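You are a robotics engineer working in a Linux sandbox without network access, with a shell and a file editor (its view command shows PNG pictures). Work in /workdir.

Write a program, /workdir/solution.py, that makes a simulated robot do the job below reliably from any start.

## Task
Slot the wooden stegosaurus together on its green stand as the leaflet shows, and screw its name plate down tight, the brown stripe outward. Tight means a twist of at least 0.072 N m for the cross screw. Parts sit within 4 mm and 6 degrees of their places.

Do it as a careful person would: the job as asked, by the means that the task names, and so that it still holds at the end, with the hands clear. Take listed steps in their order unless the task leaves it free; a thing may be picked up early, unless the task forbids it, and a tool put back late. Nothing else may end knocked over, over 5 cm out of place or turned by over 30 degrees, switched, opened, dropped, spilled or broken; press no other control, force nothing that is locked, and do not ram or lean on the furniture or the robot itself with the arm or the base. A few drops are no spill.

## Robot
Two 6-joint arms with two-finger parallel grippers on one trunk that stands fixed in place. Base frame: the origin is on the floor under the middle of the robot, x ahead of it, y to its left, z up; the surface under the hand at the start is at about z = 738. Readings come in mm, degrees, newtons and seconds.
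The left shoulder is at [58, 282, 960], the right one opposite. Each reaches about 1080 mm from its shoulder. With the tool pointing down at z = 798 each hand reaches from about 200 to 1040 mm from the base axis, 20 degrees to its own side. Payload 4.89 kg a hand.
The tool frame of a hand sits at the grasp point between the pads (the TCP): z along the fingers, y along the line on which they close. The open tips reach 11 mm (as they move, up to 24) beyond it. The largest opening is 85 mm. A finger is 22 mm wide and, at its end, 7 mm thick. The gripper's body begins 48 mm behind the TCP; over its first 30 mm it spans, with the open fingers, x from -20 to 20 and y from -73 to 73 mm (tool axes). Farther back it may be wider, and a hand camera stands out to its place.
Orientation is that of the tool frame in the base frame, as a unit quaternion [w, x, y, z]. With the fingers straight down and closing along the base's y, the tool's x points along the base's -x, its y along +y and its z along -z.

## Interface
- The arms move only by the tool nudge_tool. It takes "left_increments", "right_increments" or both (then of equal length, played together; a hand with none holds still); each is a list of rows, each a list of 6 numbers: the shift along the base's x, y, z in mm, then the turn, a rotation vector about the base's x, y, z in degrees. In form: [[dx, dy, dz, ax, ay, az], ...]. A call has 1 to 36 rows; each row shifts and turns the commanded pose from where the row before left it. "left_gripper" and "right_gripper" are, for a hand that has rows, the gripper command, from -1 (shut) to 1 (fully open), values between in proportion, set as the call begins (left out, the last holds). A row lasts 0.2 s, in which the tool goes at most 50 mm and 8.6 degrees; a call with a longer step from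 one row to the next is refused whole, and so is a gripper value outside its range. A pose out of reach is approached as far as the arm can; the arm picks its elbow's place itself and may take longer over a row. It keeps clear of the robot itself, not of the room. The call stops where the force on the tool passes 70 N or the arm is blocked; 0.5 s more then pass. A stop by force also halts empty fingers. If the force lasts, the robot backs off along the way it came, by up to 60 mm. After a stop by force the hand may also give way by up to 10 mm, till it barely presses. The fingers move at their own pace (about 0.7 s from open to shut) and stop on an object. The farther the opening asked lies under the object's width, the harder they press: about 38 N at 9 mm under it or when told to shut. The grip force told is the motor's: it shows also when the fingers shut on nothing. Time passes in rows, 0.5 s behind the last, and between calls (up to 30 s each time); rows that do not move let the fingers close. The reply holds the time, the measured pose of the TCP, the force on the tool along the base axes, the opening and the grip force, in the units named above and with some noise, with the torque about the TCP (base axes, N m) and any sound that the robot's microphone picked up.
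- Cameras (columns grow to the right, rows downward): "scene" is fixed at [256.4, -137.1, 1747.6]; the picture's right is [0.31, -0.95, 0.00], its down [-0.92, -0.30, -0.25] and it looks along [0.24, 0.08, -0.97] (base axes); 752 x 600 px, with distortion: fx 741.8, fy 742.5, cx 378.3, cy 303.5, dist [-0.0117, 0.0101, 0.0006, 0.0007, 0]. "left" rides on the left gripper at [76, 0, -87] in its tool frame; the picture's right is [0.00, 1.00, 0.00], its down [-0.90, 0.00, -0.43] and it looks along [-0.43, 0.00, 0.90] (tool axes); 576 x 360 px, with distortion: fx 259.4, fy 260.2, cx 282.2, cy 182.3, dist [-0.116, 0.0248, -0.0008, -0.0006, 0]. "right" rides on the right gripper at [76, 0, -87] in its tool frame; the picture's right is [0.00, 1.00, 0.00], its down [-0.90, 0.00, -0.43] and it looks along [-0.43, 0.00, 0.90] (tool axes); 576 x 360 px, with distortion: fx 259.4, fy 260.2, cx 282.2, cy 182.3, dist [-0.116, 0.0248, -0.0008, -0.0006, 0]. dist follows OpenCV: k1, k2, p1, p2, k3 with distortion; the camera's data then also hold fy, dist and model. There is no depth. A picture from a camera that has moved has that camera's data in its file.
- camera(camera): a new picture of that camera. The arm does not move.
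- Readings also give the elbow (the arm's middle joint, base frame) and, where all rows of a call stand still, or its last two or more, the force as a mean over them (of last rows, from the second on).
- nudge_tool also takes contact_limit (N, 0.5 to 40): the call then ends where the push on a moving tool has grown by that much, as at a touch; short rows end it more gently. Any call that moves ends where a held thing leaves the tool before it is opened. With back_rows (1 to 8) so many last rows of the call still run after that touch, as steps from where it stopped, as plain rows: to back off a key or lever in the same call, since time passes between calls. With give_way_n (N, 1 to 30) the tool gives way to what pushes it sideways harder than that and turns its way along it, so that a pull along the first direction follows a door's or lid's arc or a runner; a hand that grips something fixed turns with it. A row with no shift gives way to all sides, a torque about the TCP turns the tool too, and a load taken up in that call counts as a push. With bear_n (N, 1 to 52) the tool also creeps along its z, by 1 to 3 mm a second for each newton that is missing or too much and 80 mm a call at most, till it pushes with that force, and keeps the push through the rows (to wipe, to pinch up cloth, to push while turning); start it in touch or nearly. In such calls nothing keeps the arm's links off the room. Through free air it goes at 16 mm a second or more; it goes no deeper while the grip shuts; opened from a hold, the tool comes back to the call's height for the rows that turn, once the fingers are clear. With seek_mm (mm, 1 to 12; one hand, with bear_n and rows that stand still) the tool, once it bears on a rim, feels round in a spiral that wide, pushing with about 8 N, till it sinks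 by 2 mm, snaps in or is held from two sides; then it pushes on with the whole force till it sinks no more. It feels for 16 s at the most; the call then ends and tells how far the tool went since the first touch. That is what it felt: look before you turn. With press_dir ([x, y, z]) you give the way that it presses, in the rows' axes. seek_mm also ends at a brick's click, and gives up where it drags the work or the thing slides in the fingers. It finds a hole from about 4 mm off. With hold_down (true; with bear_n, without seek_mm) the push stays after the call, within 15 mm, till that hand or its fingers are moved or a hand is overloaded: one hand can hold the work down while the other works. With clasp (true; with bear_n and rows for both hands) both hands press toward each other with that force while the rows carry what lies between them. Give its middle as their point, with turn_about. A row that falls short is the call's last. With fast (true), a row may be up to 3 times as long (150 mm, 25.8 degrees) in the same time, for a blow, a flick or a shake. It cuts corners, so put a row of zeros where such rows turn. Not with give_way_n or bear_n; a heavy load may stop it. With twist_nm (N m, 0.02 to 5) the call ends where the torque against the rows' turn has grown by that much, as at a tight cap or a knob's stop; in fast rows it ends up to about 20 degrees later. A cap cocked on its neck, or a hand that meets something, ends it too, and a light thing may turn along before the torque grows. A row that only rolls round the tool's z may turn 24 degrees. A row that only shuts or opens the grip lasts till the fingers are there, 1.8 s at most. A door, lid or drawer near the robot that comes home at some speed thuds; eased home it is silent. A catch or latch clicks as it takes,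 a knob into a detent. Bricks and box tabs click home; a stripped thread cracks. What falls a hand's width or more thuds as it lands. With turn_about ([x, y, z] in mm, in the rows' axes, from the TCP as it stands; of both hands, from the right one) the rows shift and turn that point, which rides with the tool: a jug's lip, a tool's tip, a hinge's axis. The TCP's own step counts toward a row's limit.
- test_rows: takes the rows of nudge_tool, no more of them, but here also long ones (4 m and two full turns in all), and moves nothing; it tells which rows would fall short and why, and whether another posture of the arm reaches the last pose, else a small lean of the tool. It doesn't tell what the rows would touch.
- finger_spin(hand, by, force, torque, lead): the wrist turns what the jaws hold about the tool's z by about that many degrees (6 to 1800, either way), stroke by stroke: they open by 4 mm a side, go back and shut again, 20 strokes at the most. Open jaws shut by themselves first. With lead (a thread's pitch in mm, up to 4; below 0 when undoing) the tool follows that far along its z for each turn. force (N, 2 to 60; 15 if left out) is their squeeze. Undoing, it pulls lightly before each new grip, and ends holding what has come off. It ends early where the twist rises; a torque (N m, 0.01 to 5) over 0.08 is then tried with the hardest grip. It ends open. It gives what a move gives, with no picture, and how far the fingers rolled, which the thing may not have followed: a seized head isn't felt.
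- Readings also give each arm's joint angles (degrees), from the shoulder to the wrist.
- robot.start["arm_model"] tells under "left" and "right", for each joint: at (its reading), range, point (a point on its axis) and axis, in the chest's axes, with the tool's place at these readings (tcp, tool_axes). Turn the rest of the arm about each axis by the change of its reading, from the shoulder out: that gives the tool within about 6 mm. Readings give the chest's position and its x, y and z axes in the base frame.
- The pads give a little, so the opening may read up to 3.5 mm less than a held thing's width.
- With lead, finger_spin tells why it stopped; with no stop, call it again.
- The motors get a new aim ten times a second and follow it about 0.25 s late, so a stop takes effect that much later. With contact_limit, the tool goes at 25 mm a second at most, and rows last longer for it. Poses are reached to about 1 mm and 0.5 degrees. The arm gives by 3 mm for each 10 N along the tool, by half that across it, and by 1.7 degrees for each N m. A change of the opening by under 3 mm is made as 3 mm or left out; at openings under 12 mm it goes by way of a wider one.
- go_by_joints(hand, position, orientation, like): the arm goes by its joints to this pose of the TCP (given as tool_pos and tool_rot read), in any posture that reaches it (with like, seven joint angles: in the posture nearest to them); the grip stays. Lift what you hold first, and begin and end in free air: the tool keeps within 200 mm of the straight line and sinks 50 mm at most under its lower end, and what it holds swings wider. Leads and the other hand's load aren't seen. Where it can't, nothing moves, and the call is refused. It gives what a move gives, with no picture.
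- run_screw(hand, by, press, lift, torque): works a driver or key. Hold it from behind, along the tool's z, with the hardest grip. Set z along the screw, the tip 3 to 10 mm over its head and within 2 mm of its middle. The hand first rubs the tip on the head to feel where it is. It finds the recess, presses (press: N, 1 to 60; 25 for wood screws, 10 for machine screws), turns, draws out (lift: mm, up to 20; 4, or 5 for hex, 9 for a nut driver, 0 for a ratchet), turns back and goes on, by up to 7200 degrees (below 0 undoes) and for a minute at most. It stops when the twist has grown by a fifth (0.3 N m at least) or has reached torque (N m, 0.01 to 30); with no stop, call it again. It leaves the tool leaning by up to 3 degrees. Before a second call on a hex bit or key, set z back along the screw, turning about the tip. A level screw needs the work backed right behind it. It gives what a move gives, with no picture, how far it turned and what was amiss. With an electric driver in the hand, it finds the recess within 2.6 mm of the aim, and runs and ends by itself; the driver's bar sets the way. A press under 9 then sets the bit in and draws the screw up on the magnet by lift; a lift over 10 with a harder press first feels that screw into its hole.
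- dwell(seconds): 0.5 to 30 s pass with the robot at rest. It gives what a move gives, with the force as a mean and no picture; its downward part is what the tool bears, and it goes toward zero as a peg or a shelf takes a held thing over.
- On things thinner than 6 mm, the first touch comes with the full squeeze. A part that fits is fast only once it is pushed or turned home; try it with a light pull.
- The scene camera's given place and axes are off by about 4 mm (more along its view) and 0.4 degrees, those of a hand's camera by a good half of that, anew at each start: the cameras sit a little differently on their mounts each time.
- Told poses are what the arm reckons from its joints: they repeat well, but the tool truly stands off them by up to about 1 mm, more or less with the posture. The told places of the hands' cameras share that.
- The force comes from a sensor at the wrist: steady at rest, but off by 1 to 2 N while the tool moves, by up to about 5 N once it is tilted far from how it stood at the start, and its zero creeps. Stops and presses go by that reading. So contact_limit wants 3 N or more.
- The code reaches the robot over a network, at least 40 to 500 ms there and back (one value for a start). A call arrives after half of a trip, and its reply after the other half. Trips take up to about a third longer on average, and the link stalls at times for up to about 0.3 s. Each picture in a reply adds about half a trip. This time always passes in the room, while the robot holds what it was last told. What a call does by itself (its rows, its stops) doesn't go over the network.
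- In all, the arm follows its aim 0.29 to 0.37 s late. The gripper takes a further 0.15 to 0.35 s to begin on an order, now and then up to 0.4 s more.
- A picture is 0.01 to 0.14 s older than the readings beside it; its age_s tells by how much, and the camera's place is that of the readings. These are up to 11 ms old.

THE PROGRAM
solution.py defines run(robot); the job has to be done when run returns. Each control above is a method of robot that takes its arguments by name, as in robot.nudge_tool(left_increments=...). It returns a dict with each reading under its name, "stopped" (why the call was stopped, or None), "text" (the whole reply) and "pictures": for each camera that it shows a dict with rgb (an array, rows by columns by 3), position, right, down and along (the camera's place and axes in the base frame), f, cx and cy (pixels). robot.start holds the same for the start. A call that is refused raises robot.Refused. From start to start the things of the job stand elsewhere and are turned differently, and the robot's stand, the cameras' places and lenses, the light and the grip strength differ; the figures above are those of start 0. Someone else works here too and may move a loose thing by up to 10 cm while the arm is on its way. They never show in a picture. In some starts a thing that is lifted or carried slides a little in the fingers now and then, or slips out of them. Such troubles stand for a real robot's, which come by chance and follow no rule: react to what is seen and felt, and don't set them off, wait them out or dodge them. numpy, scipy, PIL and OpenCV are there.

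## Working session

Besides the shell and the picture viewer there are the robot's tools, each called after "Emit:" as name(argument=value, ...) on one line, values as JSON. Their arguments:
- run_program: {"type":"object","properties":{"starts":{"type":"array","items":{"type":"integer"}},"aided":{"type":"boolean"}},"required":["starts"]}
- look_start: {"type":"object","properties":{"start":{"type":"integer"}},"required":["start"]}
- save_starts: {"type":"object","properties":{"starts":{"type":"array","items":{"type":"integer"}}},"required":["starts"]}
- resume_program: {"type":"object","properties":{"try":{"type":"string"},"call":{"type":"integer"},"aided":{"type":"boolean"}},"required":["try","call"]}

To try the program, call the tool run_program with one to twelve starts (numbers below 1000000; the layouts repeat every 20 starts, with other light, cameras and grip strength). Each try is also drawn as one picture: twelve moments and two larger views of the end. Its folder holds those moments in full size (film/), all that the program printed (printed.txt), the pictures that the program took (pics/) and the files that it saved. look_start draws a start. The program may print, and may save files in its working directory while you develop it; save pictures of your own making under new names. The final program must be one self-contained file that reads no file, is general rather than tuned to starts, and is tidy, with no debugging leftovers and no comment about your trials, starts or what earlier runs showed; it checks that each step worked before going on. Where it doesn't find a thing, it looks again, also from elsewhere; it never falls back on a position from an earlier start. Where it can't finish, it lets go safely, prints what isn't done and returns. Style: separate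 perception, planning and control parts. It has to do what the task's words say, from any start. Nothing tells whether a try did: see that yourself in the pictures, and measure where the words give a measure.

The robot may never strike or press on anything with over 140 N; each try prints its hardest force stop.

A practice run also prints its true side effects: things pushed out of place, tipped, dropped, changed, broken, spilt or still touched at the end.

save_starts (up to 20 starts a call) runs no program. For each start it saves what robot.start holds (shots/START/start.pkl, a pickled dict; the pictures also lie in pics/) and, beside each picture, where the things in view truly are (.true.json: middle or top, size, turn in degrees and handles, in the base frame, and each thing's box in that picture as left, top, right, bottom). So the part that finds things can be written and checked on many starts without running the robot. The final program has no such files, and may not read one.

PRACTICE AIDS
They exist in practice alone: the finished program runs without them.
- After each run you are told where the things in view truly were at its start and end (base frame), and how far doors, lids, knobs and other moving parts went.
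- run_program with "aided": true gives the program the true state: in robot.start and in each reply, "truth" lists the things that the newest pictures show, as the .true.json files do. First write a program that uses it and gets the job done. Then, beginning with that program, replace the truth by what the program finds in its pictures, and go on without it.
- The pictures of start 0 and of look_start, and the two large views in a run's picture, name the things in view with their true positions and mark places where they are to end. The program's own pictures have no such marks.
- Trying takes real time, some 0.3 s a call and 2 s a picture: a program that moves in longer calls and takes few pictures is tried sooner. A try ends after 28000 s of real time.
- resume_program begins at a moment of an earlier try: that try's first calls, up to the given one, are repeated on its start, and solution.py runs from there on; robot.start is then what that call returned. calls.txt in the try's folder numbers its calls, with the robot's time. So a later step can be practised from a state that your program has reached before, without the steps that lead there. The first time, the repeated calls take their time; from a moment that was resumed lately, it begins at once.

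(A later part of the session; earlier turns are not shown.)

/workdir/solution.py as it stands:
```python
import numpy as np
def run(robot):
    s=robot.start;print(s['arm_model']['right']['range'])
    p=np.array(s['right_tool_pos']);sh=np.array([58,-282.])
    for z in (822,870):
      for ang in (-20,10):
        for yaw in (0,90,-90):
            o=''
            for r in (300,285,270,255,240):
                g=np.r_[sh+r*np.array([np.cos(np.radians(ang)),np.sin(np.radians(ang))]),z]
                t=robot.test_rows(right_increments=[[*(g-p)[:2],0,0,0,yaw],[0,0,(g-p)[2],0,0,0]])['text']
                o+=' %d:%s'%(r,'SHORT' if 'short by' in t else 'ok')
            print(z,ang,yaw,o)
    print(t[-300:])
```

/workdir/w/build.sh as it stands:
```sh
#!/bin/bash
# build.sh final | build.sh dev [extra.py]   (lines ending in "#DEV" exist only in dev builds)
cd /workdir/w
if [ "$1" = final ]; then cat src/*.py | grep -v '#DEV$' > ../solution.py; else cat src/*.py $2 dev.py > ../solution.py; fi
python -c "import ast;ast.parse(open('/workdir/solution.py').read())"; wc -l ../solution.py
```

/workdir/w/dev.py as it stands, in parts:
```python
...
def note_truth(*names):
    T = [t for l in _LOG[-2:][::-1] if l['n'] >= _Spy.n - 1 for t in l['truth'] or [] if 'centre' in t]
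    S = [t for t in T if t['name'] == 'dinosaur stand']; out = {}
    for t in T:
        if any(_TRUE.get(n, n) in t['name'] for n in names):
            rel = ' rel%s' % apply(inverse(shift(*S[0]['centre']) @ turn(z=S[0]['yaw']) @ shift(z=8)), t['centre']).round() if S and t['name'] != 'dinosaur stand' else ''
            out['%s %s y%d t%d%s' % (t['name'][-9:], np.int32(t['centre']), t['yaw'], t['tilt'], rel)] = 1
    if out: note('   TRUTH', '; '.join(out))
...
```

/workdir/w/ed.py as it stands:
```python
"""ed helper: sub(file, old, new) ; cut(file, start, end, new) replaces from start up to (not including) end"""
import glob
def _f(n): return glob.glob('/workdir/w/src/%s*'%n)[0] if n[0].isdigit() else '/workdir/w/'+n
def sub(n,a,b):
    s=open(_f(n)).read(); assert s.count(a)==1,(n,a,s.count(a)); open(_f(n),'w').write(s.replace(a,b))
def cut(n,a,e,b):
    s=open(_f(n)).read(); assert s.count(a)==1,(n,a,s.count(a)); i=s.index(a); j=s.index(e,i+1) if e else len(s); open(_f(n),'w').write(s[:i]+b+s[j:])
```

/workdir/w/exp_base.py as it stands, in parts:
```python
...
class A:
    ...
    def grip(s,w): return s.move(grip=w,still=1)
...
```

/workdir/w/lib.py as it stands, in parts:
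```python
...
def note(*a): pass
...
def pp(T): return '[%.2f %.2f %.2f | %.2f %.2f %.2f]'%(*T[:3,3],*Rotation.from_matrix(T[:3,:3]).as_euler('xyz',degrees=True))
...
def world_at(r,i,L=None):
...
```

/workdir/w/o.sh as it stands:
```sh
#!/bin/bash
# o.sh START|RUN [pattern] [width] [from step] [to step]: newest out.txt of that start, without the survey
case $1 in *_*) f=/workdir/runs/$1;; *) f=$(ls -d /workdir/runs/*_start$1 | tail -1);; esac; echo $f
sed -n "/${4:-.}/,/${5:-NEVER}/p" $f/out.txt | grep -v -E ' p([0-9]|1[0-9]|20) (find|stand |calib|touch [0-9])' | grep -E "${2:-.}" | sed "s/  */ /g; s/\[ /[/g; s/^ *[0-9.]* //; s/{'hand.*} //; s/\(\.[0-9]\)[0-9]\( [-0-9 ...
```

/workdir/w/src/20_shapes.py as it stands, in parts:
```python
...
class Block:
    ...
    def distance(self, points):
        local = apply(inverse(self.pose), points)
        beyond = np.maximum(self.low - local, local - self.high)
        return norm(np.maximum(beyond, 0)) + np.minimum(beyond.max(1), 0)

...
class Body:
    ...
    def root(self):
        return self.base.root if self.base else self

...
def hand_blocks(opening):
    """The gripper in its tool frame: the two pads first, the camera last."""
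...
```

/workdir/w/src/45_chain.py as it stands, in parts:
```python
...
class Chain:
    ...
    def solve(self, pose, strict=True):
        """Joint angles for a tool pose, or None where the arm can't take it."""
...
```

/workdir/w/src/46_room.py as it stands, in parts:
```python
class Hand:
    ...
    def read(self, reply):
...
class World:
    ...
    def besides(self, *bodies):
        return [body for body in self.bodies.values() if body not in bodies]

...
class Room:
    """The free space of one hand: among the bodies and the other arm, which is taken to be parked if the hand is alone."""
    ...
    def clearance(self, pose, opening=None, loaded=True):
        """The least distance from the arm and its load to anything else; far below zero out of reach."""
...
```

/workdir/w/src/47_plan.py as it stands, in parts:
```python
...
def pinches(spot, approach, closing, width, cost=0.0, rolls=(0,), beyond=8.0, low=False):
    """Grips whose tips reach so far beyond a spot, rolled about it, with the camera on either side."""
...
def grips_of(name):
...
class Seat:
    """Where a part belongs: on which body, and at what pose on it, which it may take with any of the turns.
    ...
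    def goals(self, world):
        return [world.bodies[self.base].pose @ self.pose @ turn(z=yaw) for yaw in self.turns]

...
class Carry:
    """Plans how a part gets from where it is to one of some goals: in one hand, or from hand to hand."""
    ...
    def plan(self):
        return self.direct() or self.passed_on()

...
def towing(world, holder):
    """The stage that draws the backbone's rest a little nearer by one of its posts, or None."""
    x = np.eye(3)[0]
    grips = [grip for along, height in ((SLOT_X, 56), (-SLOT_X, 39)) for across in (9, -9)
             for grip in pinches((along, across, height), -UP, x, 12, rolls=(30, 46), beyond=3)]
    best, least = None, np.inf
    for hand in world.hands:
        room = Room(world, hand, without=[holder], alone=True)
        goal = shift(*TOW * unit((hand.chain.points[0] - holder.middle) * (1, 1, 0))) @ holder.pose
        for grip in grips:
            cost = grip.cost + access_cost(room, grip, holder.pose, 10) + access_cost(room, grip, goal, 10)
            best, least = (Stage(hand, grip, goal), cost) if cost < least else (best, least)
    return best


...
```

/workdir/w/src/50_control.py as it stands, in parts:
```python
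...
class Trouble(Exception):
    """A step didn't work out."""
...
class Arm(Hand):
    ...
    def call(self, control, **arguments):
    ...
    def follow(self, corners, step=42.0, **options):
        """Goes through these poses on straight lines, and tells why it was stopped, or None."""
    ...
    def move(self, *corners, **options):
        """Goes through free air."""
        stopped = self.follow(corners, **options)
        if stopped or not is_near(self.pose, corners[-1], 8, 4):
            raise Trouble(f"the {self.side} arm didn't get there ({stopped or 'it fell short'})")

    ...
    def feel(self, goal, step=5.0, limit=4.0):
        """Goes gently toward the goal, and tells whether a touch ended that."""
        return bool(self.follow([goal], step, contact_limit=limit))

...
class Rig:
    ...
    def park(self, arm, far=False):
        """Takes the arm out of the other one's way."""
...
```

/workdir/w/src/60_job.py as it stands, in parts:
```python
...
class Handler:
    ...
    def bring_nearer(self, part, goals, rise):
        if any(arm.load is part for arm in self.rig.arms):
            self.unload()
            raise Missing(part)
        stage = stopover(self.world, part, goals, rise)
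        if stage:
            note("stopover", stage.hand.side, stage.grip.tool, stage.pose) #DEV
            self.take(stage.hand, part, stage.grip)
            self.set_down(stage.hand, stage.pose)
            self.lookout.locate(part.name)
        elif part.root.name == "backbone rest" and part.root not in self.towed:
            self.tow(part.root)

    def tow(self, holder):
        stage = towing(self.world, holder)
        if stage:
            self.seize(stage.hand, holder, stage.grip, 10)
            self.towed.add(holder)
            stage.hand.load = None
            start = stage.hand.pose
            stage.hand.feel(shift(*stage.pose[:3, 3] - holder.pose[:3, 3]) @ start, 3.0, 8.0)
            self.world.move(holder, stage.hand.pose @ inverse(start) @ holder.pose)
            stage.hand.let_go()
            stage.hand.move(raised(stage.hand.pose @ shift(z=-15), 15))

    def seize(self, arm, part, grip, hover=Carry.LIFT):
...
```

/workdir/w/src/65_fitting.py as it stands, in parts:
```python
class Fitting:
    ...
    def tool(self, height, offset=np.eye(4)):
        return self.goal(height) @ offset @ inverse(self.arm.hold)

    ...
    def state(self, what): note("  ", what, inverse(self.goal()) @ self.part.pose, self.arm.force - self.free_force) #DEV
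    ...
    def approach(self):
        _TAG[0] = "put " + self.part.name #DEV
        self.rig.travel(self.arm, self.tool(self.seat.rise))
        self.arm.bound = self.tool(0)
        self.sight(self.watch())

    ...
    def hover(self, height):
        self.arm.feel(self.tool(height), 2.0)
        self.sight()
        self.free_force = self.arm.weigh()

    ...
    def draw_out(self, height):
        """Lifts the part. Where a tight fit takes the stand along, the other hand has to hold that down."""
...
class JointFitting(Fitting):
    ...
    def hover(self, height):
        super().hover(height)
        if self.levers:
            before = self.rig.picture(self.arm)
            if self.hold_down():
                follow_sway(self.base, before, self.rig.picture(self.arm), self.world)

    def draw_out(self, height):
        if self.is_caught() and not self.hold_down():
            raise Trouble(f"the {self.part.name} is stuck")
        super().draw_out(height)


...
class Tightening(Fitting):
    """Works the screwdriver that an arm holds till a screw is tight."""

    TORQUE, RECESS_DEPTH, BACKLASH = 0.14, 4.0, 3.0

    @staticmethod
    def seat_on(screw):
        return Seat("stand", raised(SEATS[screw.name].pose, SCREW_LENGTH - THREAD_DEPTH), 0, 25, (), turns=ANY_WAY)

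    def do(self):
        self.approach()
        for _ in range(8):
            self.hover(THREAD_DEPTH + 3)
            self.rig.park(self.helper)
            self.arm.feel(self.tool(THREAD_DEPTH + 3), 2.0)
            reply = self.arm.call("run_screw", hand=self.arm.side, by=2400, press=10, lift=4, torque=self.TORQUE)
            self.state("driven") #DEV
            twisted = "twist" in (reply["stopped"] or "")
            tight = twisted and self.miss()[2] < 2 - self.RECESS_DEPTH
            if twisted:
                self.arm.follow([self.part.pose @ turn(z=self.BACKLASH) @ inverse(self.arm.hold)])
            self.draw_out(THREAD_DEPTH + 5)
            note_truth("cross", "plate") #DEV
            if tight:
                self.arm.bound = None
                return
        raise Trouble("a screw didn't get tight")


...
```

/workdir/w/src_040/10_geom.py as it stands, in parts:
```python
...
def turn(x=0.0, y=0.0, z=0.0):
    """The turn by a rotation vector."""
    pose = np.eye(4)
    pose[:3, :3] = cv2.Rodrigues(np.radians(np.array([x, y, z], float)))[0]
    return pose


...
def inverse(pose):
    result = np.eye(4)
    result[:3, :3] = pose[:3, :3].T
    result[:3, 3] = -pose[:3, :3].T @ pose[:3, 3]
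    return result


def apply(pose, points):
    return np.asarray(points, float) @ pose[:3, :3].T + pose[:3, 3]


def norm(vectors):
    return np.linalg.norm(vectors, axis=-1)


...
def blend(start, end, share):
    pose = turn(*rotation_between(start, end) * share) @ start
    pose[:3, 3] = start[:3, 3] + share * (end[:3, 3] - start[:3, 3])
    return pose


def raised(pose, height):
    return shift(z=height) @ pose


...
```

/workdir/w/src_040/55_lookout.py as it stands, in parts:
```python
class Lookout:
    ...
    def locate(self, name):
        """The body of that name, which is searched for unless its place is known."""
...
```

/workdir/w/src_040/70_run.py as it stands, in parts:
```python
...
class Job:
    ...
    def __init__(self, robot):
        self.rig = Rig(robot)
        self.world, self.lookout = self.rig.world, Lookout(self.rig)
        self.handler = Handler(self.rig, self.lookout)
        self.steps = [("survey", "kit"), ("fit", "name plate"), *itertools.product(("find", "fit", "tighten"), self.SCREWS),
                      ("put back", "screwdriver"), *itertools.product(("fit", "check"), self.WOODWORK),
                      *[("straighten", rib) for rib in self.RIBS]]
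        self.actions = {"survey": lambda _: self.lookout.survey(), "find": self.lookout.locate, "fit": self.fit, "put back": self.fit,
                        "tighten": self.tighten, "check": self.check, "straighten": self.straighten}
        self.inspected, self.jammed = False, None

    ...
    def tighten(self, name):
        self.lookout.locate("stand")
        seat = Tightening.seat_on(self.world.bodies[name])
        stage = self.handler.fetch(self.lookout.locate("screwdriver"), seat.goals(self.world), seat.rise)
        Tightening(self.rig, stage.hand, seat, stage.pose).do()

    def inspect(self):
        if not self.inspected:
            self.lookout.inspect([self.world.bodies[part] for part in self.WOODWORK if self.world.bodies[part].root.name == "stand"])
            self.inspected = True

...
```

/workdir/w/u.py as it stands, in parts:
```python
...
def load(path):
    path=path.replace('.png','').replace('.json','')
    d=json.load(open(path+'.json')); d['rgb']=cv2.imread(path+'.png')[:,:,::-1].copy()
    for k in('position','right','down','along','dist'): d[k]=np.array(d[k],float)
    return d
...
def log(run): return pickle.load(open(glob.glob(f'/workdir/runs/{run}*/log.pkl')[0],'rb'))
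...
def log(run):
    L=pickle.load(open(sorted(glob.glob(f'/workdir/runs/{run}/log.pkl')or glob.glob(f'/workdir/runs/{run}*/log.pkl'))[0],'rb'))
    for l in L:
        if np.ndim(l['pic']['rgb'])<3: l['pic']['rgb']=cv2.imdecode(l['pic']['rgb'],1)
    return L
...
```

```bash
cd /workdir/w; cat > e2.py <<'EOF'
from ed import *
sub('47',"((SLOT_X, 56), (-SLOT_X, 39)) for across in (9, -9)","((SLOT_X, 46), (-SLOT_X, 30)) for across in (14, -14)")
sub('47',"rolls=(30, 46), beyond=3)]","rolls=(46,), beyond=3)]")
cut('65',"    TORQUE, RECESS_DEPTH, BACKLASH","            note_truth(\"cross\", \"plate\")","""    TORQUE, RECESS_DEPTH = 0.14, 4.0

    @staticmethod
    def seat_on(screw):
        return Seat("stand", raised(SEATS[screw.name].pose, SCREW_LENGTH - THREAD_DEPTH), 0, 25, (), turns=ANY_WAY)

    @staticmethod
    def has_slid(arm):
        \"\"\"Whether the screwdriver's tip is too far from where the work needs it.\"\"\"
        miss = arm.hold[:3, 3] - inverse(grips_of("screwdriver")[0].tool)[:3, 3]
        return norm(miss[:2]) > 4 or abs(miss[2]) > 12

    def slacken(self, free_torque):
        \"\"\"Yields to the twist that is left, which would make the bit bind in the recess.\"\"\"
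        for _ in range(3):
            twist = self.arm.torque[2] - free_torque
            if abs(twist) > 0.05:
                self.arm.follow([self.part.pose @ turn(z=1.5 * np.sign(twist)) @ inverse(self.arm.hold)])
                note("   slack", twist, self.arm.torque[2] - free_torque) #DEV

    def do(self):
        self.approach()
        for _ in range(8):
            self.hover(THREAD_DEPTH + 3)
            if self.has_slid(self.arm):
                raise Trouble("the screwdriver has slid in the fingers")
            self.rig.park(self.helper)
            self.arm.feel(self.tool(THREAD_DEPTH + 3), 2.0)
            free_torque = self.arm.torque[2]
            reply = self.arm.call("run_screw", hand=self.arm.side, by=2400, press=10, lift=4, torque=self.TORQUE)
            self.state("driven") #DEV
            tight = "twist" in (reply["stopped"] or "") and self.miss()[2] < 2 - self.RECESS_DEPTH
            self.slacken(free_torque)
            self.draw_out(THREAD_DEPTH + 5)
""")
sub('70',"""        self.lookout.locate("stand")
        seat = Tightening""","""        self.lookout.locate("stand")
        if any(arm.load and arm.load.name == "screwdriver" and Tightening.has_slid(arm) for arm in self.rig.arms):
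            self.fit("screwdriver")
        seat = Tightening""")
EOF
python e2.py; cat > t42.py <<'EOF'
from lib import *
L=log('040_start69');w=world_at('040_start69',len(L)-1,L);h=w.bodies.get('backbone rest')
s=towing(w,h);print(s and (s.hand.side,pp(s.grip.tool),pp(s.pose)))
p0=h.pose.copy();seat=SEATS['backbone']
for k in (.5,.75,1,1.15):
    w.move(h,blend(p0,s.pose,k));pl=Carry(w,w.bodies['backbone'],seat.goals(w),seat.rise).plan();print(k,pl and [(x.hand.side,pp(x.grip.tool),x.grip.cost) for x in pl])
EOF
python t42.py; ./o.sh 040_start69 "sighted|driven|STEP|grasp|TROUB" 150 "STEP tighten screw 1" "STEP fit short"
```

```text
None
/workdir/runs/040_start69
c317 p96 STEP tighten screw 1
c323 p97 grasp screwdriver 31.6 33 [-0.1 0.2 1.5]
c330 p99 sighted [-0.0 -1.0 0.2 | -1.5 -0.0 -0.0] [0.2 0.4 0.6 0.6]
c333 p101 sighted [0.1 -0.0 -0.2 | 0.3 -0.1 0.0] [0.2 0.3 0.6 0.6]
c337 p101 driven [-0.3 3.0 2.0 | -0.9 0.2 -152.3] [1.1 -1.4 -1.3]
c352 p104 sighted [0.2 -0.8 -0.0 | -0.3 -0.1 0.0] [0.2 0.3 0.5 0.5]
c355 p106 sighted [-0.2 0.3 -0.4 | 0.5 0.2 -0.0] [0.1 0.4 0.6 0.5]
c359 p106 driven [0.8 0.9 -4.6 | 0.6 0.9 -61.0] [0.5 -1. 1.3]
c362 p106 STEP tighten screw 2
c366 p108 sighted [0.4 -0.4 0.7 | -0.8 -0.2 0.0] [0.3 0.2 0.6 0.6]
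c369 p110 sighted [-0.1 -0.5 0.3 | -0.5 -0.1 0.0] [0.3 0.3 0.6 0.6]
c373 p110 driven [11.7 2.4 -2.9 | -0.7 0.6 -120.6] [-1.3 0.4 -0.7]
c377 p111 sighted [0.0 -1.3 1.8 | 0.2 0.0 -0.0] [0.3 0.6]
c380 p111 driven [1.4 3.2 0.5 | 0.0 0.9 -126.9] [0.3 0.4 -1.3]
c384 p112 sighted [0.2 -0.5 -0.2 | -0.2 -0.0 -0.0] [0.3 0.6]
c387 p112 driven [-0.0 -0.2 -5.9 | 0.1 1.1 -113.7] [-0.5 0.1 1.8]
c400 p113 sighted [-0.7 -3.1 -0.3 | -2.3 0.6 0.0] [0.3 0.6]
c400 p113 STEP put back screwdriver
c404 p115 sighted [0.1 2.2 2.0 | 1.4 -0.1 0.0] [0.3 0.4 0.5 0.6]
c407 p117 sighted [0.0 0.3 0.5 | -0.1 -0.3 -0.0] [0.3 0.4 0.5 0.6]
c419 p119 STEP fit short legsTraceback (most recent call last):
  File "/workdir/w/t42.py", line 6, in <module>
    w.move(h,blend(p0,s.pose,k));pl=Carry(w,w.bodies['backbone'],seat.goals(w),seat.rise).plan();print(k,pl and [(x.hand.side,pp(x.grip.tool),x.grip.cost) for x in pl])
                      ^^^^^^
AttributeError: 'NoneType' object has no attribute 'pose'
```

```bash
cd /workdir/w; python - <<'EOF'
from ed import *
sub('65',"norm(miss[:2]) > 4 or","norm(miss[:2]) > 6 or")
EOF
cat > t42.py <<'EOF'
from lib import *
L=log('040_start69');w=world_at('040_start69',len(L)-1,L);h=w.bodies.get('backbone rest');x=np.eye(3)[0]
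print(pp(inverse(h.pose)@w.bodies['backbone'].pose))
a=w.hands[1]
for along,height in ((SLOT_X,46),(-SLOT_X,30)):
  for across in (14,-14):
    for g in pinches((along,across,height),-UP,x,12,rolls=(46,),beyond=3):
        T=raised(h.pose@g.tool,2)
        if a.chain.solve(T) is None: continue
        d={b.name:min((round(k.distance(apply(inverse(T),b.cloud)).min(),1),i) for i,k in enumerate(hand_blocks(g.opening))) for b in w.besides(h)}
        print(along,across,T[:3,2],T[:3,0],Room(w,a,without=[h],alone=True).clearance(T,g.opening,False),sorted(d.items(),key=lambda x:x[1])[:3])
EOF
python t42.py
```

```text
[-0.15 -0.48 11.50 | 0.00 0.00 -0.20]
64.0 14 [ 0.72 -0.01 -0.69] [-0.69  0.01 -0.72] -2.5480218416402423 [('backbone', (np.float64(-2.5), 6)), ('tall legs', (np.float64(4.6), 12)), ('stand', (np.float64(33.7), 14))]
64.0 -14 [ 0.72 -0.01 -0.69] [-0.69  0.01 -0.72] 1.307844883655897 [('tall legs', (np.float64(1.3), 12)), ('backbone', (np.float64(3.0), 0)), ('screw 2', (np.float64(32.0), 14))]
-64.0 14 [ 0.72 -0.01 -0.69] [ 0.69 -0.01  0.72] -3.0700574418548072 [('backbone', (np.float64(-3.1), 0)), ('short legs', (np.float64(3.4), 13)), ('stand', (np.float64(44.1), 13))]
-64.0 14 [ 0.72 -0.01 -0.69] [-0.69  0.01 -0.72] -3.0700574418548072 [('backbone', (np.float64(-3.1), 1)), ('short legs', (np.float64(8.5), 14)), ('stand', (np.float64(18.1), 14))]
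-64.0 -14 [ 0.72 -0.01 -0.69] [ 0.69 -0.01  0.72] 3.11019979319326 [('short legs', (np.float64(3.1), 12)), ('backbone', (np.float64(3.9), 0)), ('stand', (np.float64(42.4), 6))]
-64.0 -14 [ 0.72 -0.01 -0.69] [-0.69  0.01 -0.72] 3.11019979319326 [('short legs', (np.float64(3.1), 12)), ('backbone', (np.float64(3.9), 1)), ('stand', (np.float64(18.2), 14))]
```

```bash
cd /workdir/w; cat > e2.py <<'EOF'
from ed import *
sub('70',"""("put back", "screwdriver"), *itertools.product(("fit", "check"), self.WOODWORK),
                      *[("straighten", rib) for rib in self.RIBS]]
""","""("put back", "screwdriver"), ("reach", "backbone"), *itertools.product(("fit", "check"), self.WOODWORK),
                      *[("straighten", rib) for rib in self.RIBS]]
""")
sub('70',""""tighten": self.tighten, "check\"""",""""tighten": self.tighten, "reach": self.get_in_reach, "check\"""")
sub('70',"""    def inspect(self):
""","""    def get_in_reach(self, name):
        \"\"\"Draws the holder of a part that is too far off nearer, while nothing on the stand is in the way of that.\"\"\"
        seat, part = SEATS[name], self.lookout.locate(name)
        if not Carry(self.world, part, seat.goals(self.world), seat.rise).plan():
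            self.handler.tow(part.root)

    def inspect(self):
""")
cut('60',"        elif part.root.name == \"backbone rest\"","            self.seize(stage.hand, holder","""        else:
            self.tow(part.root)

    def tow(self, holder):
        stage = holder.name == "backbone rest" and holder not in self.towed and towing(self.world, self.lookout.locate(holder.name))
        if stage:
""")
EOF
python e2.py; cat > t42.py <<'EOF'
from lib import *
L=log('040_start69');i=[i for i,l in enumerate(L) if l['tag']=='take short legs'][0];w=world_at('040_start69',i,L);h=w.bodies.get('backbone rest')
s=towing(w,h);print(s and (s.hand.side,pp(s.grip.tool),pp(s.pose)))
w=world_at('040_start69',len(L)-1,L);h=w.bodies.get('backbone rest')
p0=h.pose.copy();seat=SEATS['backbone']
for k in (.5,.75,1,1.15):
    w.move(h,blend(p0,s.pose,k));pl=Carry(w,w.bodies['backbone'],seat.goals(w),seat.rise).plan();print(k,pl and [(x.hand.side,pp(x.grip.tool),x.grip.cost) for x in pl])
EOF
python t42.py
```

```text
('right', '[64.00 -29.46 60.93 | 180.00 46.00 -90.00]', '[973.83 -104.16 747.72 | 0.00 0.00 -90.70]')
0.5 None
0.75 [('right', '[91.81 0.00 62.30 | 180.00 -46.00 180.00]', 5.706666666666667)]
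1 [('right', '[25.81 0.00 75.67 | 180.00 -46.00 180.00]', 3.066666666666667)]
1.15 [('right', '[23.65 0.00 77.54 | 180.00 -36.00 180.00]', 2.4)]
```

```bash
cd /workdir/w; sed -i "s/ex = \[l\[:200\] for l in d\['text'\].split('\\\\n') if not l.startswith(('t:', 'left_', 'right_', 'chest', 'stops so'))/&/" dev.py; for s in 61 65 68; do ./o.sh 040_start$s "STEP fit|lined|tap|sidled|pushed|rub 1 |eased|pressed|started|TROUB" 110 "STEP fit red" "STEP check" | sed 's/p[0-9]* //'; done
```

```text
/workdir/runs/040_start61
c617 STEP fit red rib
c638 lined 4 [0.5 0.1 26.9 | 0.2 -0.2 -0.3] [0.1 -0.2 -0.4]
c639 tap [-0.7 -0.1 10.6 | 0.1 0.0 -0.3] [0. 0.4 0.1]
c647 rub 1 [-0.1 -0.3 7.4 | -0.6 -0.0 -0.2] [0.4 -2.4 5.3]
c648 eased [-0.5 -0.4 4.5 | -0.5 -0.2 -0.2] [-0.3 -0.2 4.4]
c655 pressed [0.2 -0.1 0.4 | -0.1 -0.2 -0.0] [0.1 -0.7 0.5]
c659 STEP fit orange rib
c676 lined 0 [0.3 0.2 27.3 | -0.1 -0.2 -0.1] [-0.5 0.2 0.4]
c677 tap [0.6 -0.2 4.9 | -0.0 -0.2 -0.1] [-0.4 0. 2.8]
c678 pressed [0.4 -0.2 0.9 | -0.0 -0.2 -0.1] [0.2 -0.2 1.4]
c682 STEP fit yellow rib
c689 TROUBLE the yellow rib isn't where it was
c690 STEP fit yellow rib
c729 lined 1 [0.3 -0.1 26.9 | -0.3 -0.0 -0.0] [-0.2 0.3 0. ]
c730 tap [0.1 -0.2 8.0 | -0.2 -0.0 -0.0] [0.2 -0.4 -0.6]
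c731 pressed [0.3 -0.7 -0.2 | -0.3 -0.0 -0.0] [0.2 0. 4.6]
c735 STEP fit blue rib
c761 lined 2 [0.2 -0.1 26.8 | 0.2 -0.0 -0.1] [-0.1 -0.2 -0.1]
c762 tap [0.3 -0.2 5.7 | 0.2 -0.0 -0.1] [0.3 -0.3 4. ]
c763 pressed [0.4 -0.3 0.3 | 0.2 -0.0 -0.1] [1. 0.3 0.8]
c771 STEP fit tail spikes
c796 lined 1 [0.3 -0.1 27.3 | -0.1 0.0 -0.3] [0. 0.4 -0.8]
c797 tap [0.2 0.1 10.0 | 0.2 0.1 -0.1] [-0.2 -0.2 -2.4]
c799 eased [2.1 -1.1 5.2 | -0.6 0.5 0.0] [-1.3 -1.1 7.5]
c801 started [1.9 -0.3 5.6 | -0.0 0.7 -0.1] [1. 0.4 -2.3]
c830 STEP fit head
c856 lined 1 [0.2 -0.1 13.2 | -0.1 -0.0 0.0] [0. -0.9 0.4]
c857 tap [0.0 0.1 1.8 | 0.1 0.1 0.0] [0.8 -1.1 -0.3]
c858 pressed [0.2 0.6 -1.2 | 0.3 -0.0 0.0] [-0.2 -0.1 6.8]
/workdir/runs/040_start65
c842 STEP fit red rib
c863 lined 4 [0.8 -0.5 27.7 | 0.1 -0.1 0.1] [0.1 0.2 -0.1]
c864 tap [-0.2 -0.0 3.8 | 0.1 -0.1 0.1] [-0.1 0.2 2.9]
c865 pressed [-0.5 0.0 0.1 | 0.1 -0.1 0.1] [-0.9 -0.6 9. ]
c869 STEP fit orange rib
c885 lined 0 [-0.1 0.2 26.9 | 0.1 0.2 0.1] [-0.4 0. -0.4]
c886 tap [-0.3 0.4 5.9 | 0.1 0.2 0.1] [-1. 0. 4.1]
c887 pressed [-0.6 0.4 -1.9 | 0.1 0.2 0.1] [-0.8 -0.3 4.8]
c905 STEP fit yellow rib
c923 lined 0 [-0.3 0.2 27.4 | 0.1 0.1 0.2] [-0.2 -0.3 -0.2]
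c924 tap [-0.4 -0.3 11.3 | 0.0 0.1 0.2] [-0.1 0.1 0.7]
c932 rub 1 [-0.9 0.0 11.7 | 0.6 0.3 -0.0] [0.3 -2. 7.8]
c943 eased [2.2 0.1 2.3 | 0.7 0.0 0.0] [-0.5 -1. 4.2]
c950 pressed [0.2 -0.4 -2.3 | 0.0 -0.2 0.4] [-1.2 -0.4 3.1]
c954 STEP fit blue rib
c979 lined 1 [-0.6 -0.0 26.7 | -0.0 0.0 -0.2] [-0.3 0.3 -0.1]
c980 tap [-0.8 -0.1 4.9 | -0.0 0.1 -0.2] [-0.3 0.8 3.8]
c981 pressed [-0.6 0.1 0.5 | 0.1 0.1 -0.2] [-2.6 1.2 10.4]
c989 STEP fit tail spikes
c1017 lined 4 [-0.0 -0.0 27.4 | 0.3 -0.1 0.3] [0.3 0.1 0. ]
c1018 tap [-0.2 0.7 13.7 | 0.4 -0.0 0.3] [1. -0.3 3.2]
c1021 sidled 0.0 [6, -6] [-0.6 0.2 13.5 | 1.2 -0.4 0.2] [1.6 -0.1 -0.6]
c1023 pushed [-0.6 -0.0 8.3 | 1.1 -0.4 0.2] [0.2 -0.7 4.5]
c1024 started [-0.6 -0.2 8.2 | 1.1 -0.4 0.2] [1.6 -0.2 2. ]
c1054 TROUBLE the tail spikes isn't home
c1054 STEP fit tail spikes
c1086 lined 1 [-0.3 -0.5 26.6 | -0.0 0.1 -0.0] [0. 0.1 0.2]
c1087 tap [-0.7 0.2 12.5 | 0.1 -0.0 -0.0] [0.8 0.1 2.4]
c1089 rub 1 [0.5 0.6 12.6 | 1.5 0.1 0.1] [-1.3 1.4 7.3]
c1101 eased [3.7 1.8 6.5 | 1.3 0.1 0.1] [-1.3 1.7 4.4]
c1103 started [-1.3 0.8 6.5 | 2.2 0.4 0.0] [-2.4 1.2 -0.4]
c1132 STEP fit head
c1162 lined 4 [-0.4 -0.1 12.9 | -0.1 0.2 -0.1] [-0.1 -0.3 -0.6]
c1163 tap [-0.0 -0.4 3.1 | -0.0 0.3 -0.1] [1.8 -0.7 0.6]
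c1164 pressed [0.3 0.1 -1.4 | -0.1 0.2 -0.1] [-0.8 -1.3 3.2]
/workdir/runs/040_start68
c331 STEP fit red rib
c350 lined 0 [0.1 -0.1 26.8 | -0.1 -0.0 -0.1] [0.2 0.3 0.1]
c351 tap [0.1 -0.2 5.2 | -0.1 -0.0 -0.1] [-0.6 -0.2 3.5]
c352 pressed [0.0 -0.4 -0.1 | -0.1 -0.0 -0.1] [-1.1 0.7 8.3]
c356 STEP fit orange rib
c379 lined 4 [-0.3 0.1 26.9 | -0.3 0.2 -0.3] [-0.7 -0.1 0.4]
c380 tap [-0.0 0.1 4.8 | -0.2 0.1 -0.3] [-1. 0.2 5. ]
c381 pressed [-0.4 -0.1 0.5 | -0.3 0.2 -0.3] [-3.1 0. 10.6]
c385 STEP fit yellow rib
c404 lined 0 [0.0 -0.1 27.6 | -0.2 0.1 0.3] [0. -0.7 -0.2]
c405 tap [-0.0 -0.2 4.1 | -0.2 0.1 0.3] [0.2 -0.1 2.4]
c406 pressed [-0.0 -0.1 -0.3 | -0.2 0.1 0.3] [-0.2 0.1 6.7]
c410 STEP fit blue rib
c435 lined 1 [-0.3 -0.1 27.3 | -0.2 0.1 0.0] [-0.3 -0.7 -0.5]
c436 tap [-0.0 -0.0 6.1 | 0.1 -0.0 0.0] [1. -1.1 4.7]
c437 pressed [-0.0 0.0 -1.1 | 0.1 -0.0 0.0] [0.6 0. 4.6]
c445 STEP fit tail spikes
c471 lined 2 [0.6 0.1 27.4 | 0.2 -0.0 0.1] [-0.1 -0.4 -0.7]
c472 tap [0.1 -0.4 12.0 | -0.2 -0.1 0.2] [1.1 0.7 0.2]
c474 rub 1 [-0.1 0.6 6.4 | 1.0 -0.4 0.2] [-0.3 -1. 3.9]
c475 eased [-0.1 1.0 4.2 | 1.0 -0.4 0.2] [-0.2 0.7 7.2]
c477 started [0.0 0.1 4.7 | 0.2 -0.2 0.4] [1.1 -0.1 -3.1]
c482 STEP fit head
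c509 lined 1 [-0.1 -0.2 13.0 | -0.2 0.1 -0.2] [0.8 0.3 -0.1]
c510 tap [0.2 -0.0 0.8 | -0.2 0.1 -0.2] [0.7 0.7 -0.3]
c511 pressed [-0.0 -0.3 0.4 | -0.3 -0.0 -0.3] [1.4 1. 0. ]
```

```bash
cd /workdir/w; python - <<'EOF'
s=open('dev.py').read()
print("stops so" in s)
EOF
grep -n "stops so" dev.py | cut -c1-200; ./build.sh dev
```

```text
True
36:                ex = [l[:200] for l in d['text'].split('\n') if not l.startswith(('t:', 'left_', 'right_', 'chest', 'stops so')) and 'joints allow' not in l and 'as was asked' not in l]
3020 ../solution.py
```

Emit:
run_program(starts=[82,87,89,70,71,72], aided=true)

```text
start 82: the program ran to its end; ended at 1994 s after 747 calls; force stops 0; side effects: none; picture: runs/042_start82/film.png
truly, at the start (base frame, mm): dinosaur stand middle [470.0, -174.0, 739.0], turned -86.0 degrees; short leg frame middle [497.0, -341.0, 777.0], turned -4.0 degrees; tall leg frame middle [509.0, 91.0, 786.0], turned -33.0 degrees; red rib middle [432.0, 141.0, 774.0], turned -33.0 degrees; orange rib middle [451.0, -338.0, 784.0], turned -4.0 degrees; yellow rib middle [470.0, 116.0, 780.0], turned -33.0 degrees; blue rib middle [393.0, 166.0, 767.0], turned -33.0 degrees; tail spike piece middle [405.0, -335.0, 759.0], turned -4.0 degrees; dinosaur backbone middle [634.0, -197.0, 783.0], turned -98.0 degrees; dinosaur head middle [579.0, -79.0, 743.0], turned -101.0 degrees; name plate middle [356.0, -174.0, 753.0], turned -94.0 degrees; cross screw middle [593.0, -36.0, 735.0], turned -62.0 degrees; cross screw middle [439.0, -41.0, 735.0], turned -60.0 degrees; red round brick middle [557.0, 313.0, 743.0], turned 85.0 degrees; purple two-by-two brick middle [559.0, 375.0, 743.0], turned -91.0 degrees; white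 two-by-three brick middle [478.0, 356.0, 743.0], turned -94.0 degrees
truly, at the end (base frame, mm): dinosaur stand middle [461.0, -191.0, 739.0], turned -87.0 degrees; short leg frame middle [476.0, -126.0, 777.0], turned 93.0 degrees; tall leg frame middle [483.0, -254.0, 786.0], turned -87.0 degrees; red rib middle [479.0, -158.0, 837.0], turned -87.0 degrees; orange rib middle [480.0, -190.0, 844.0], turned 94.0 degrees; yellow rib middle [482.0, -222.0, 845.0], turned -87.0 degrees; blue rib middle [485.0, -286.0, 830.0], turned -87.0 degrees; tail spike piece middle [487.0, -320.0, 826.0], turned 93.0 degrees; dinosaur backbone middle [481.0, -203.0, 819.0], turned -87.0 degrees; dinosaur head middle [473.0, -51.0, 820.0], turned -87.0 degrees; name plate middle [418.0, -194.0, 749.0], turned -87.0 degrees; cross screw middle [416.0, -155.0, 747.0], turned -65.0 degrees; cross screw middle [420.0, -231.0, 747.0], turned -41.0 degrees; stubby screwdriver middle [342.0, -376.0, 783.0], turned 91.0 degrees; pink two-by-three brick middle [416.0, 434.0, 743.0], turned -93.0 degrees; yellow two-by-three building plate middle [483.0, 435.0, 737.0], turned -92.0 degrees
All done.

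start 87: the program ran to its end; ended at 803 s after 278 calls; force stops 0; side effects: none; picture: runs/042_start87/film.png
truly, at the start (base frame, mm): dinosaur stand middle [526.0, -180.0, 750.0], turned -102.0 degrees; short leg frame middle [555.0, -441.0, 788.0], turned -44.0 degrees; tall leg frame middle [610.0, -1.0, 796.0], turned -19.0 degrees; red rib middle [523.0, 29.0, 785.0], turned -19.0 degrees; orange rib middle [522.0, -410.0, 795.0], turned -44.0 degrees; yellow rib middle [567.0, 14.0, 790.0], turned -19.0 degrees; blue rib middle [480.0, 44.0, 778.0], turned -19.0 degrees; tail spike piece middle [489.0, -378.0, 770.0], turned -44.0 degrees; dinosaur backbone middle [650.0, -254.0, 794.0], turned -103.0 degrees; dinosaur head middle [443.0, 127.0, 753.0], turned -175.0 degrees; name plate middle [386.0, -144.0, 764.0], turned -106.0 degrees; cross screw middle [375.0, -464.0, 745.0], turned -158.0 degrees; cross screw middle [349.0, -42.0, 745.0], turned -153.0 degrees; backbone rest middle [653.0, -241.0, 772.0], turned -103.0 degrees; white two-by-three brick middle [532.0, 273.0, 753.0], turned -97.0 degrees; red round brick middle [610.0, 227.0, 753.0], turned 83.0 degrees
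truly, at the end (base frame, mm): dinosaur stand middle [527.0, -181.0, 750.0], turned -103.0 degrees; short leg frame middle [555.0, -441.0, 788.0], turned -44.0 degrees; tall leg frame middle [610.0, -1.0, 796.0], turned -19.0 degrees; red rib middle [523.0, 29.0, 785.0], turned -19.0 degrees; orange rib middle [522.0, -410.0, 795.0], turned -44.0 degrees; yellow rib middle [567.0, 14.0, 790.0], turned -19.0 degrees; blue rib middle [480.0, 44.0, 778.0], turned -19.0 degrees; tail spike piece middle [489.0, -378.0, 770.0], turned -44.0 degrees; dinosaur backbone middle [650.0, -254.0, 794.0], turned -103.0 degrees; dinosaur head middle [443.0, 127.0, 753.0], turned -175.0 degrees; name plate middle [485.0, -171.0, 760.0], turned -103.0 degrees; cross screw middle [494.0, -134.0, 760.0], turned 123.0 degrees; cross screw middle [529.0, -125.0, 766.0], turned -78.0 degrees; stubby screwdriver middle [330.0, -340.0, 794.0], turned 70.0 degrees; slotted stand middle [522.0, -410.0, 749.0], turned -134.0 degrees; pink two-by-three brick middle [473.0, 354.0, 753.0], turned -95.0 degrees
Couldn't fit the screw 2: the screw 2 isn't where it was.
Not done: fit screw 2

start 89: the program ran to its end; ended at 804 s after 269 calls; force stops 0; side effects: none; picture: runs/042_start89/film.png
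truly, at the start (base frame, mm): dinosaur stand middle [427.0, -128.0, 738.0], turned -97.0 degrees; short leg frame middle [460.0, -380.0, 776.0], turned -23.0 degrees; tall leg frame middle [478.0, 115.0, 785.0], turned 0.0 degrees; red rib middle [386.0, 115.0, 773.0], turned 0.0 degrees; orange rib middle [417.0, -362.0, 783.0], turned -23.0 degrees; yellow rib middle [432.0, 115.0, 779.0], turned 0.0 degrees; blue rib middle [340.0, 114.0, 766.0], turned 0.0 degrees; tail spike piece middle [375.0, -344.0, 758.0], turned -23.0 degrees; dinosaur backbone middle [559.0, -116.0, 782.0], turned -91.0 degrees; dinosaur head middle [268.0, -7.0, 742.0], turned -158.0 degrees; name plate middle [320.0, -144.0, 752.0], turned -96.0 degrees; cross screw middle [229.0, -329.0, 734.0], turned 107.0 degrees; cross screw middle [432.0, 6.0, 734.0], turned 11.0 degrees; stegosaurus leaflet middle [775.0, -203.0, 863.0], turned -92.0 degrees; red round brick middle [520.0, 287.0, 742.0], turned 83.0 degrees; purple two-by-two brick middle [523.0, 349.0, 742.0], turned -93.0 degrees
truly, at the end (base frame, mm): dinosaur stand middle [427.0, -128.0, 738.0], turned -97.0 degrees; short leg frame middle [460.0, -380.0, 776.0], turned -23.0 degrees; tall leg frame middle [478.0, 115.0, 785.0], turned 0.0 degrees; red rib middle [386.0, 115.0, 773.0], turned 0.0 degrees; orange rib middle [417.0, -362.0, 783.0], turned -23.0 degrees; yellow rib middle [432.0, 115.0, 779.0], turned 0.0 degrees; blue rib middle [340.0, 114.0, 766.0], turned 0.0 degrees; tail spike piece middle [375.0, -344.0, 758.0], turned -23.0 degrees; dinosaur backbone middle [559.0, -116.0, 782.0], turned -91.0 degrees; dinosaur head middle [268.0, -7.0, 742.0], turned -158.0 degrees; name plate middle [385.0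, -124.0, 748.0], turned -97.0 degrees; cross screw middle [229.0, -329.0, 734.0], turned 107.0 degrees; cross screw middle [499.0, 6.0, 734.0], turned -110.0 degrees; stubby screwdriver middle [297.0, -346.0, 782.0], turned 80.0 degrees; pink two-by-three brick middle [383.0, 413.0, 742.0], turned -95.0 degrees; yellow two-by-three building plate middle [450.0, 411.0, 735.0], turned -94.0 degrees
Couldn't fit the screw 1: no hand can take the screw 1 there.
Not done: fit screw 1

start 70: the program ran to its end; ended at 1870 s after 641 calls; force stops 0; side effects: none; picture: runs/042_start70/film.png
truly, at the start (base frame, mm): dinosaur stand middle [696.0, -62.0, 755.0], turned 90.0 degrees; short leg frame middle [655.0, -352.0, 793.0], turned -30.0 degrees; tall leg frame middle [775.0, 162.0, 802.0], turned 2.0 degrees; red rib middle [683.0, 158.0, 790.0], turned 2.0 degrees; orange rib middle [615.0, -329.0, 800.0], turned -30.0 degrees; yellow rib middle [729.0, 160.0, 796.0], turned 2.0 degrees; blue rib middle [637.0, 156.0, 783.0], turned 2.0 degrees; tail spike piece middle [575.0, -307.0, 775.0], turned -30.0 degrees; dinosaur backbone middle [833.0, -30.0, 799.0], turned -84.0 degrees; dinosaur head middle [664.0, 247.0, 759.0], turned 77.0 degrees; name plate middle [580.0, -7.0, 769.0], turned -99.0 degrees; cross screw middle [595.0, 89.0, 751.0], turned 165.0 degrees; cross screw middle [771.0, -280.0, 751.0], turned 152.0 degrees; stubby screwdriver middle [546.0, -208.0, 799.0], turned 77.0 degrees; fittings stand middle [564.0, -102.0, 765.0], turned -99.0 degrees; slotted stand middle [615.0, -329.0, 754.0], turned -120.0 degrees
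truly, at the end (base frame, mm): dinosaur stand middle [689.0, -59.0, 755.0], turned 88.0 degrees; short leg frame middle [668.0, -122.0, 793.0], turned -92.0 degrees; tall leg frame middle [673.0, 6.0, 802.0], turned 88.0 degrees; red rib middle [669.0, -90.0, 853.0], turned -92.0 degrees; orange rib middle [671.0, -58.0, 860.0], turned -93.0 degrees; yellow rib middle [672.0, -26.0, 861.0], turned 88.0 degrees; blue rib middle [674.0, 38.0, 845.0], turned 88.0 degrees; tail spike piece middle [676.0, 72.0, 841.0], turned 87.0 degrees; dinosaur backbone middle [671.0, -45.0, 835.0], turned 88.0 degrees; dinosaur head middle [665.0, -197.0, 836.0], turned 88.0 degrees; name plate middle [732.0, -61.0, 765.0], turned 88.0 degrees; cross screw middle [731.0, -98.0, 763.0], turned -24.0 degrees; cross screw middle [734.0, -23.0, 763.0], turned -58.0 degrees; stubby screwdriver middle [548.0, -207.0, 799.0], turned 78.0 degrees; slotted stand middle [616.0, -331.0, 754.0], turned -119.0 degrees; corrugated card middle [692.0, -567.0, 761.0], turned -88.0 degrees
All done.

start 71: the program ran to its end; ended at 1679 s after 624 calls; force stops 0; side effects: none; picture: runs/042_start71/film.png
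truly, at the start (base frame, mm): dinosaur stand middle [545.0, 57.0, 757.0], turned -92.0 degrees; short leg frame middle [631.0, -206.0, 795.0], turned -13.0 degrees; tall leg frame middle [625.0, 280.0, 803.0], turned 14.0 degrees; red rib middle [536.0, 258.0, 792.0], turned 14.0 degrees; orange rib middle [586.0, -195.0, 802.0], turned -13.0 degrees; yellow rib middle [581.0, 269.0, 797.0], turned 14.0 degrees; blue rib middle [491.0, 247.0, 785.0], turned 14.0 degrees; tail spike piece middle [541.0, -185.0, 777.0], turned -13.0 degrees; dinosaur backbone middle [681.0, -52.0, 801.0], turned -85.0 degrees; dinosaur head middle [427.0, 202.0, 760.0], turned 106.0 degrees; name plate middle [418.0, -53.0, 771.0], turned -83.0 degrees; cross screw middle [693.0, 152.0, 752.0], turned 131.0 degrees; cross screw middle [356.0, 1.0, 752.0], turned -169.0 degrees; red round brick middle [586.0, 449.0, 760.0], turned 90.0 degrees; purple two-by-two brick middle [582.0, 511.0, 760.0], turned -86.0 degrees; yellow two-by-two sloped brick middle [581.0, 576.0, 760.0], turned 89.0 degrees
truly, at the end (base frame, mm): dinosaur stand middle [539.0, 50.0, 757.0], turned -90.0 degrees; short leg frame middle [559.0, 115.0, 795.0], turned -90.0 degrees; tall leg frame middle [558.0, -14.0, 803.0], turned 90.0 degrees; red rib middle [559.0, 83.0, 855.0], turned 88.0 degrees; orange rib middle [559.0, 51.0, 862.0], turned -90.0 degrees; yellow rib middle [558.0, 19.0, 862.0], turned 90.0 degrees; blue rib middle [558.0, -45.0, 847.0], turned -90.0 degrees; tail spike piece middle [558.0, -79.0, 843.0], turned -90.0 degrees; dinosaur backbone middle [558.0, 38.0, 837.0], turned -90.0 degrees; dinosaur head middle [559.0, 191.0, 838.0], turned -90.0 degrees; name plate middle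 [497.0, 50.0, 767.0], turned -90.0 degrees; cross screw middle [496.0, 12.0, 765.0], turned 32.0 degrees; cross screw middle [497.0, 88.0, 765.0], turned -9.0 degrees; white two-by-three brick middle [503.0, 485.0, 760.0], turned -89.0 degrees; pink two-by-three brick middle [434.0, 558.0, 760.0], turned -88.0 degrees; corrugated card middle [528.0, -492.0, 763.0], turned -88.0 degrees
All done.

start 72: the program ran to its end; ended at 1776 s after 682 calls; force stops 0; side effects: none; picture: runs/042_start72/film.png
truly, at the start (base frame, mm): dinosaur stand middle [720.0, 34.0, 749.0], turned -88.0 degrees; short leg frame middle [805.0, -225.0, 787.0], turned 1.0 degrees; tall leg frame middle [860.0, 289.0, 795.0], turned -5.0 degrees; red rib middle [768.0, 297.0, 784.0], turned -5.0 degrees; orange rib middle [759.0, -226.0, 794.0], turned 1.0 degrees; yellow rib middle [814.0, 293.0, 789.0], turned -5.0 degrees; blue rib middle [722.0, 301.0, 777.0], turned -5.0 degrees; tail spike piece middle [713.0, -227.0, 769.0], turned 1.0 degrees; dinosaur backbone middle [873.0, 8.0, 793.0], turned -97.0 degrees; dinosaur head middle [724.0, 183.0, 752.0], turned 105.0 degrees; name plate middle [585.0, 41.0, 763.0], turned -101.0 degrees; cross screw middle [700.0, -110.0, 745.0], turned 58.0 degrees; cross screw middle [602.0, -278.0, 744.0], turned -165.0 degrees; stubby screwdriver middle [545.0, -159.0, 793.0], turned 75.0 degrees; fittings stand middle [566.0, -53.0, 759.0], turned -101.0 degrees; slotted stand middle [791.0, 295.0, 748.0], turned -95.0 degrees
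truly, at the end (base frame, mm): dinosaur stand middle [709.0, 22.0, 749.0], turned -87.0 degrees; short leg frame middle [725.0, 87.0, 787.0], turned -87.0 degrees; tall leg frame middle [731.0, -41.0, 795.0], turned -87.0 degrees; red rib middle [726.0, 55.0, 847.0], turned -87.0 degrees; orange rib middle [728.0, 23.0, 854.0], turned -87.0 degrees; yellow rib middle [729.0, -9.0, 855.0], turned -87.0 degrees; blue rib middle [732.0, -73.0, 840.0], turned -87.0 degrees; tail spike piece middle [734.0, -107.0, 835.0], turned -87.0 degrees; dinosaur backbone middle [728.0, 9.0, 829.0], turned -87.0 degrees; dinosaur head middle [721.0, 162.0, 830.0], turned -87.0 degrees; name plate middle [666.0, 19.0, 759.0], turned -87.0 degrees; cross screw middle [664.0, 58.0, 757.0], turned -13.0 degrees; cross screw middle [668.0, -18.0, 757.0], turned -56.0 degrees; corrugated card middle [660.0, -455.0, 755.0], turned -94.0 degrees; pink two-by-three brick middle [671.0, 599.0, 753.0], turned -94.0 degrees; stubby screwdriver middle [544.0, -160.0, 793.0], turned 121.0 degrees
All done.
```

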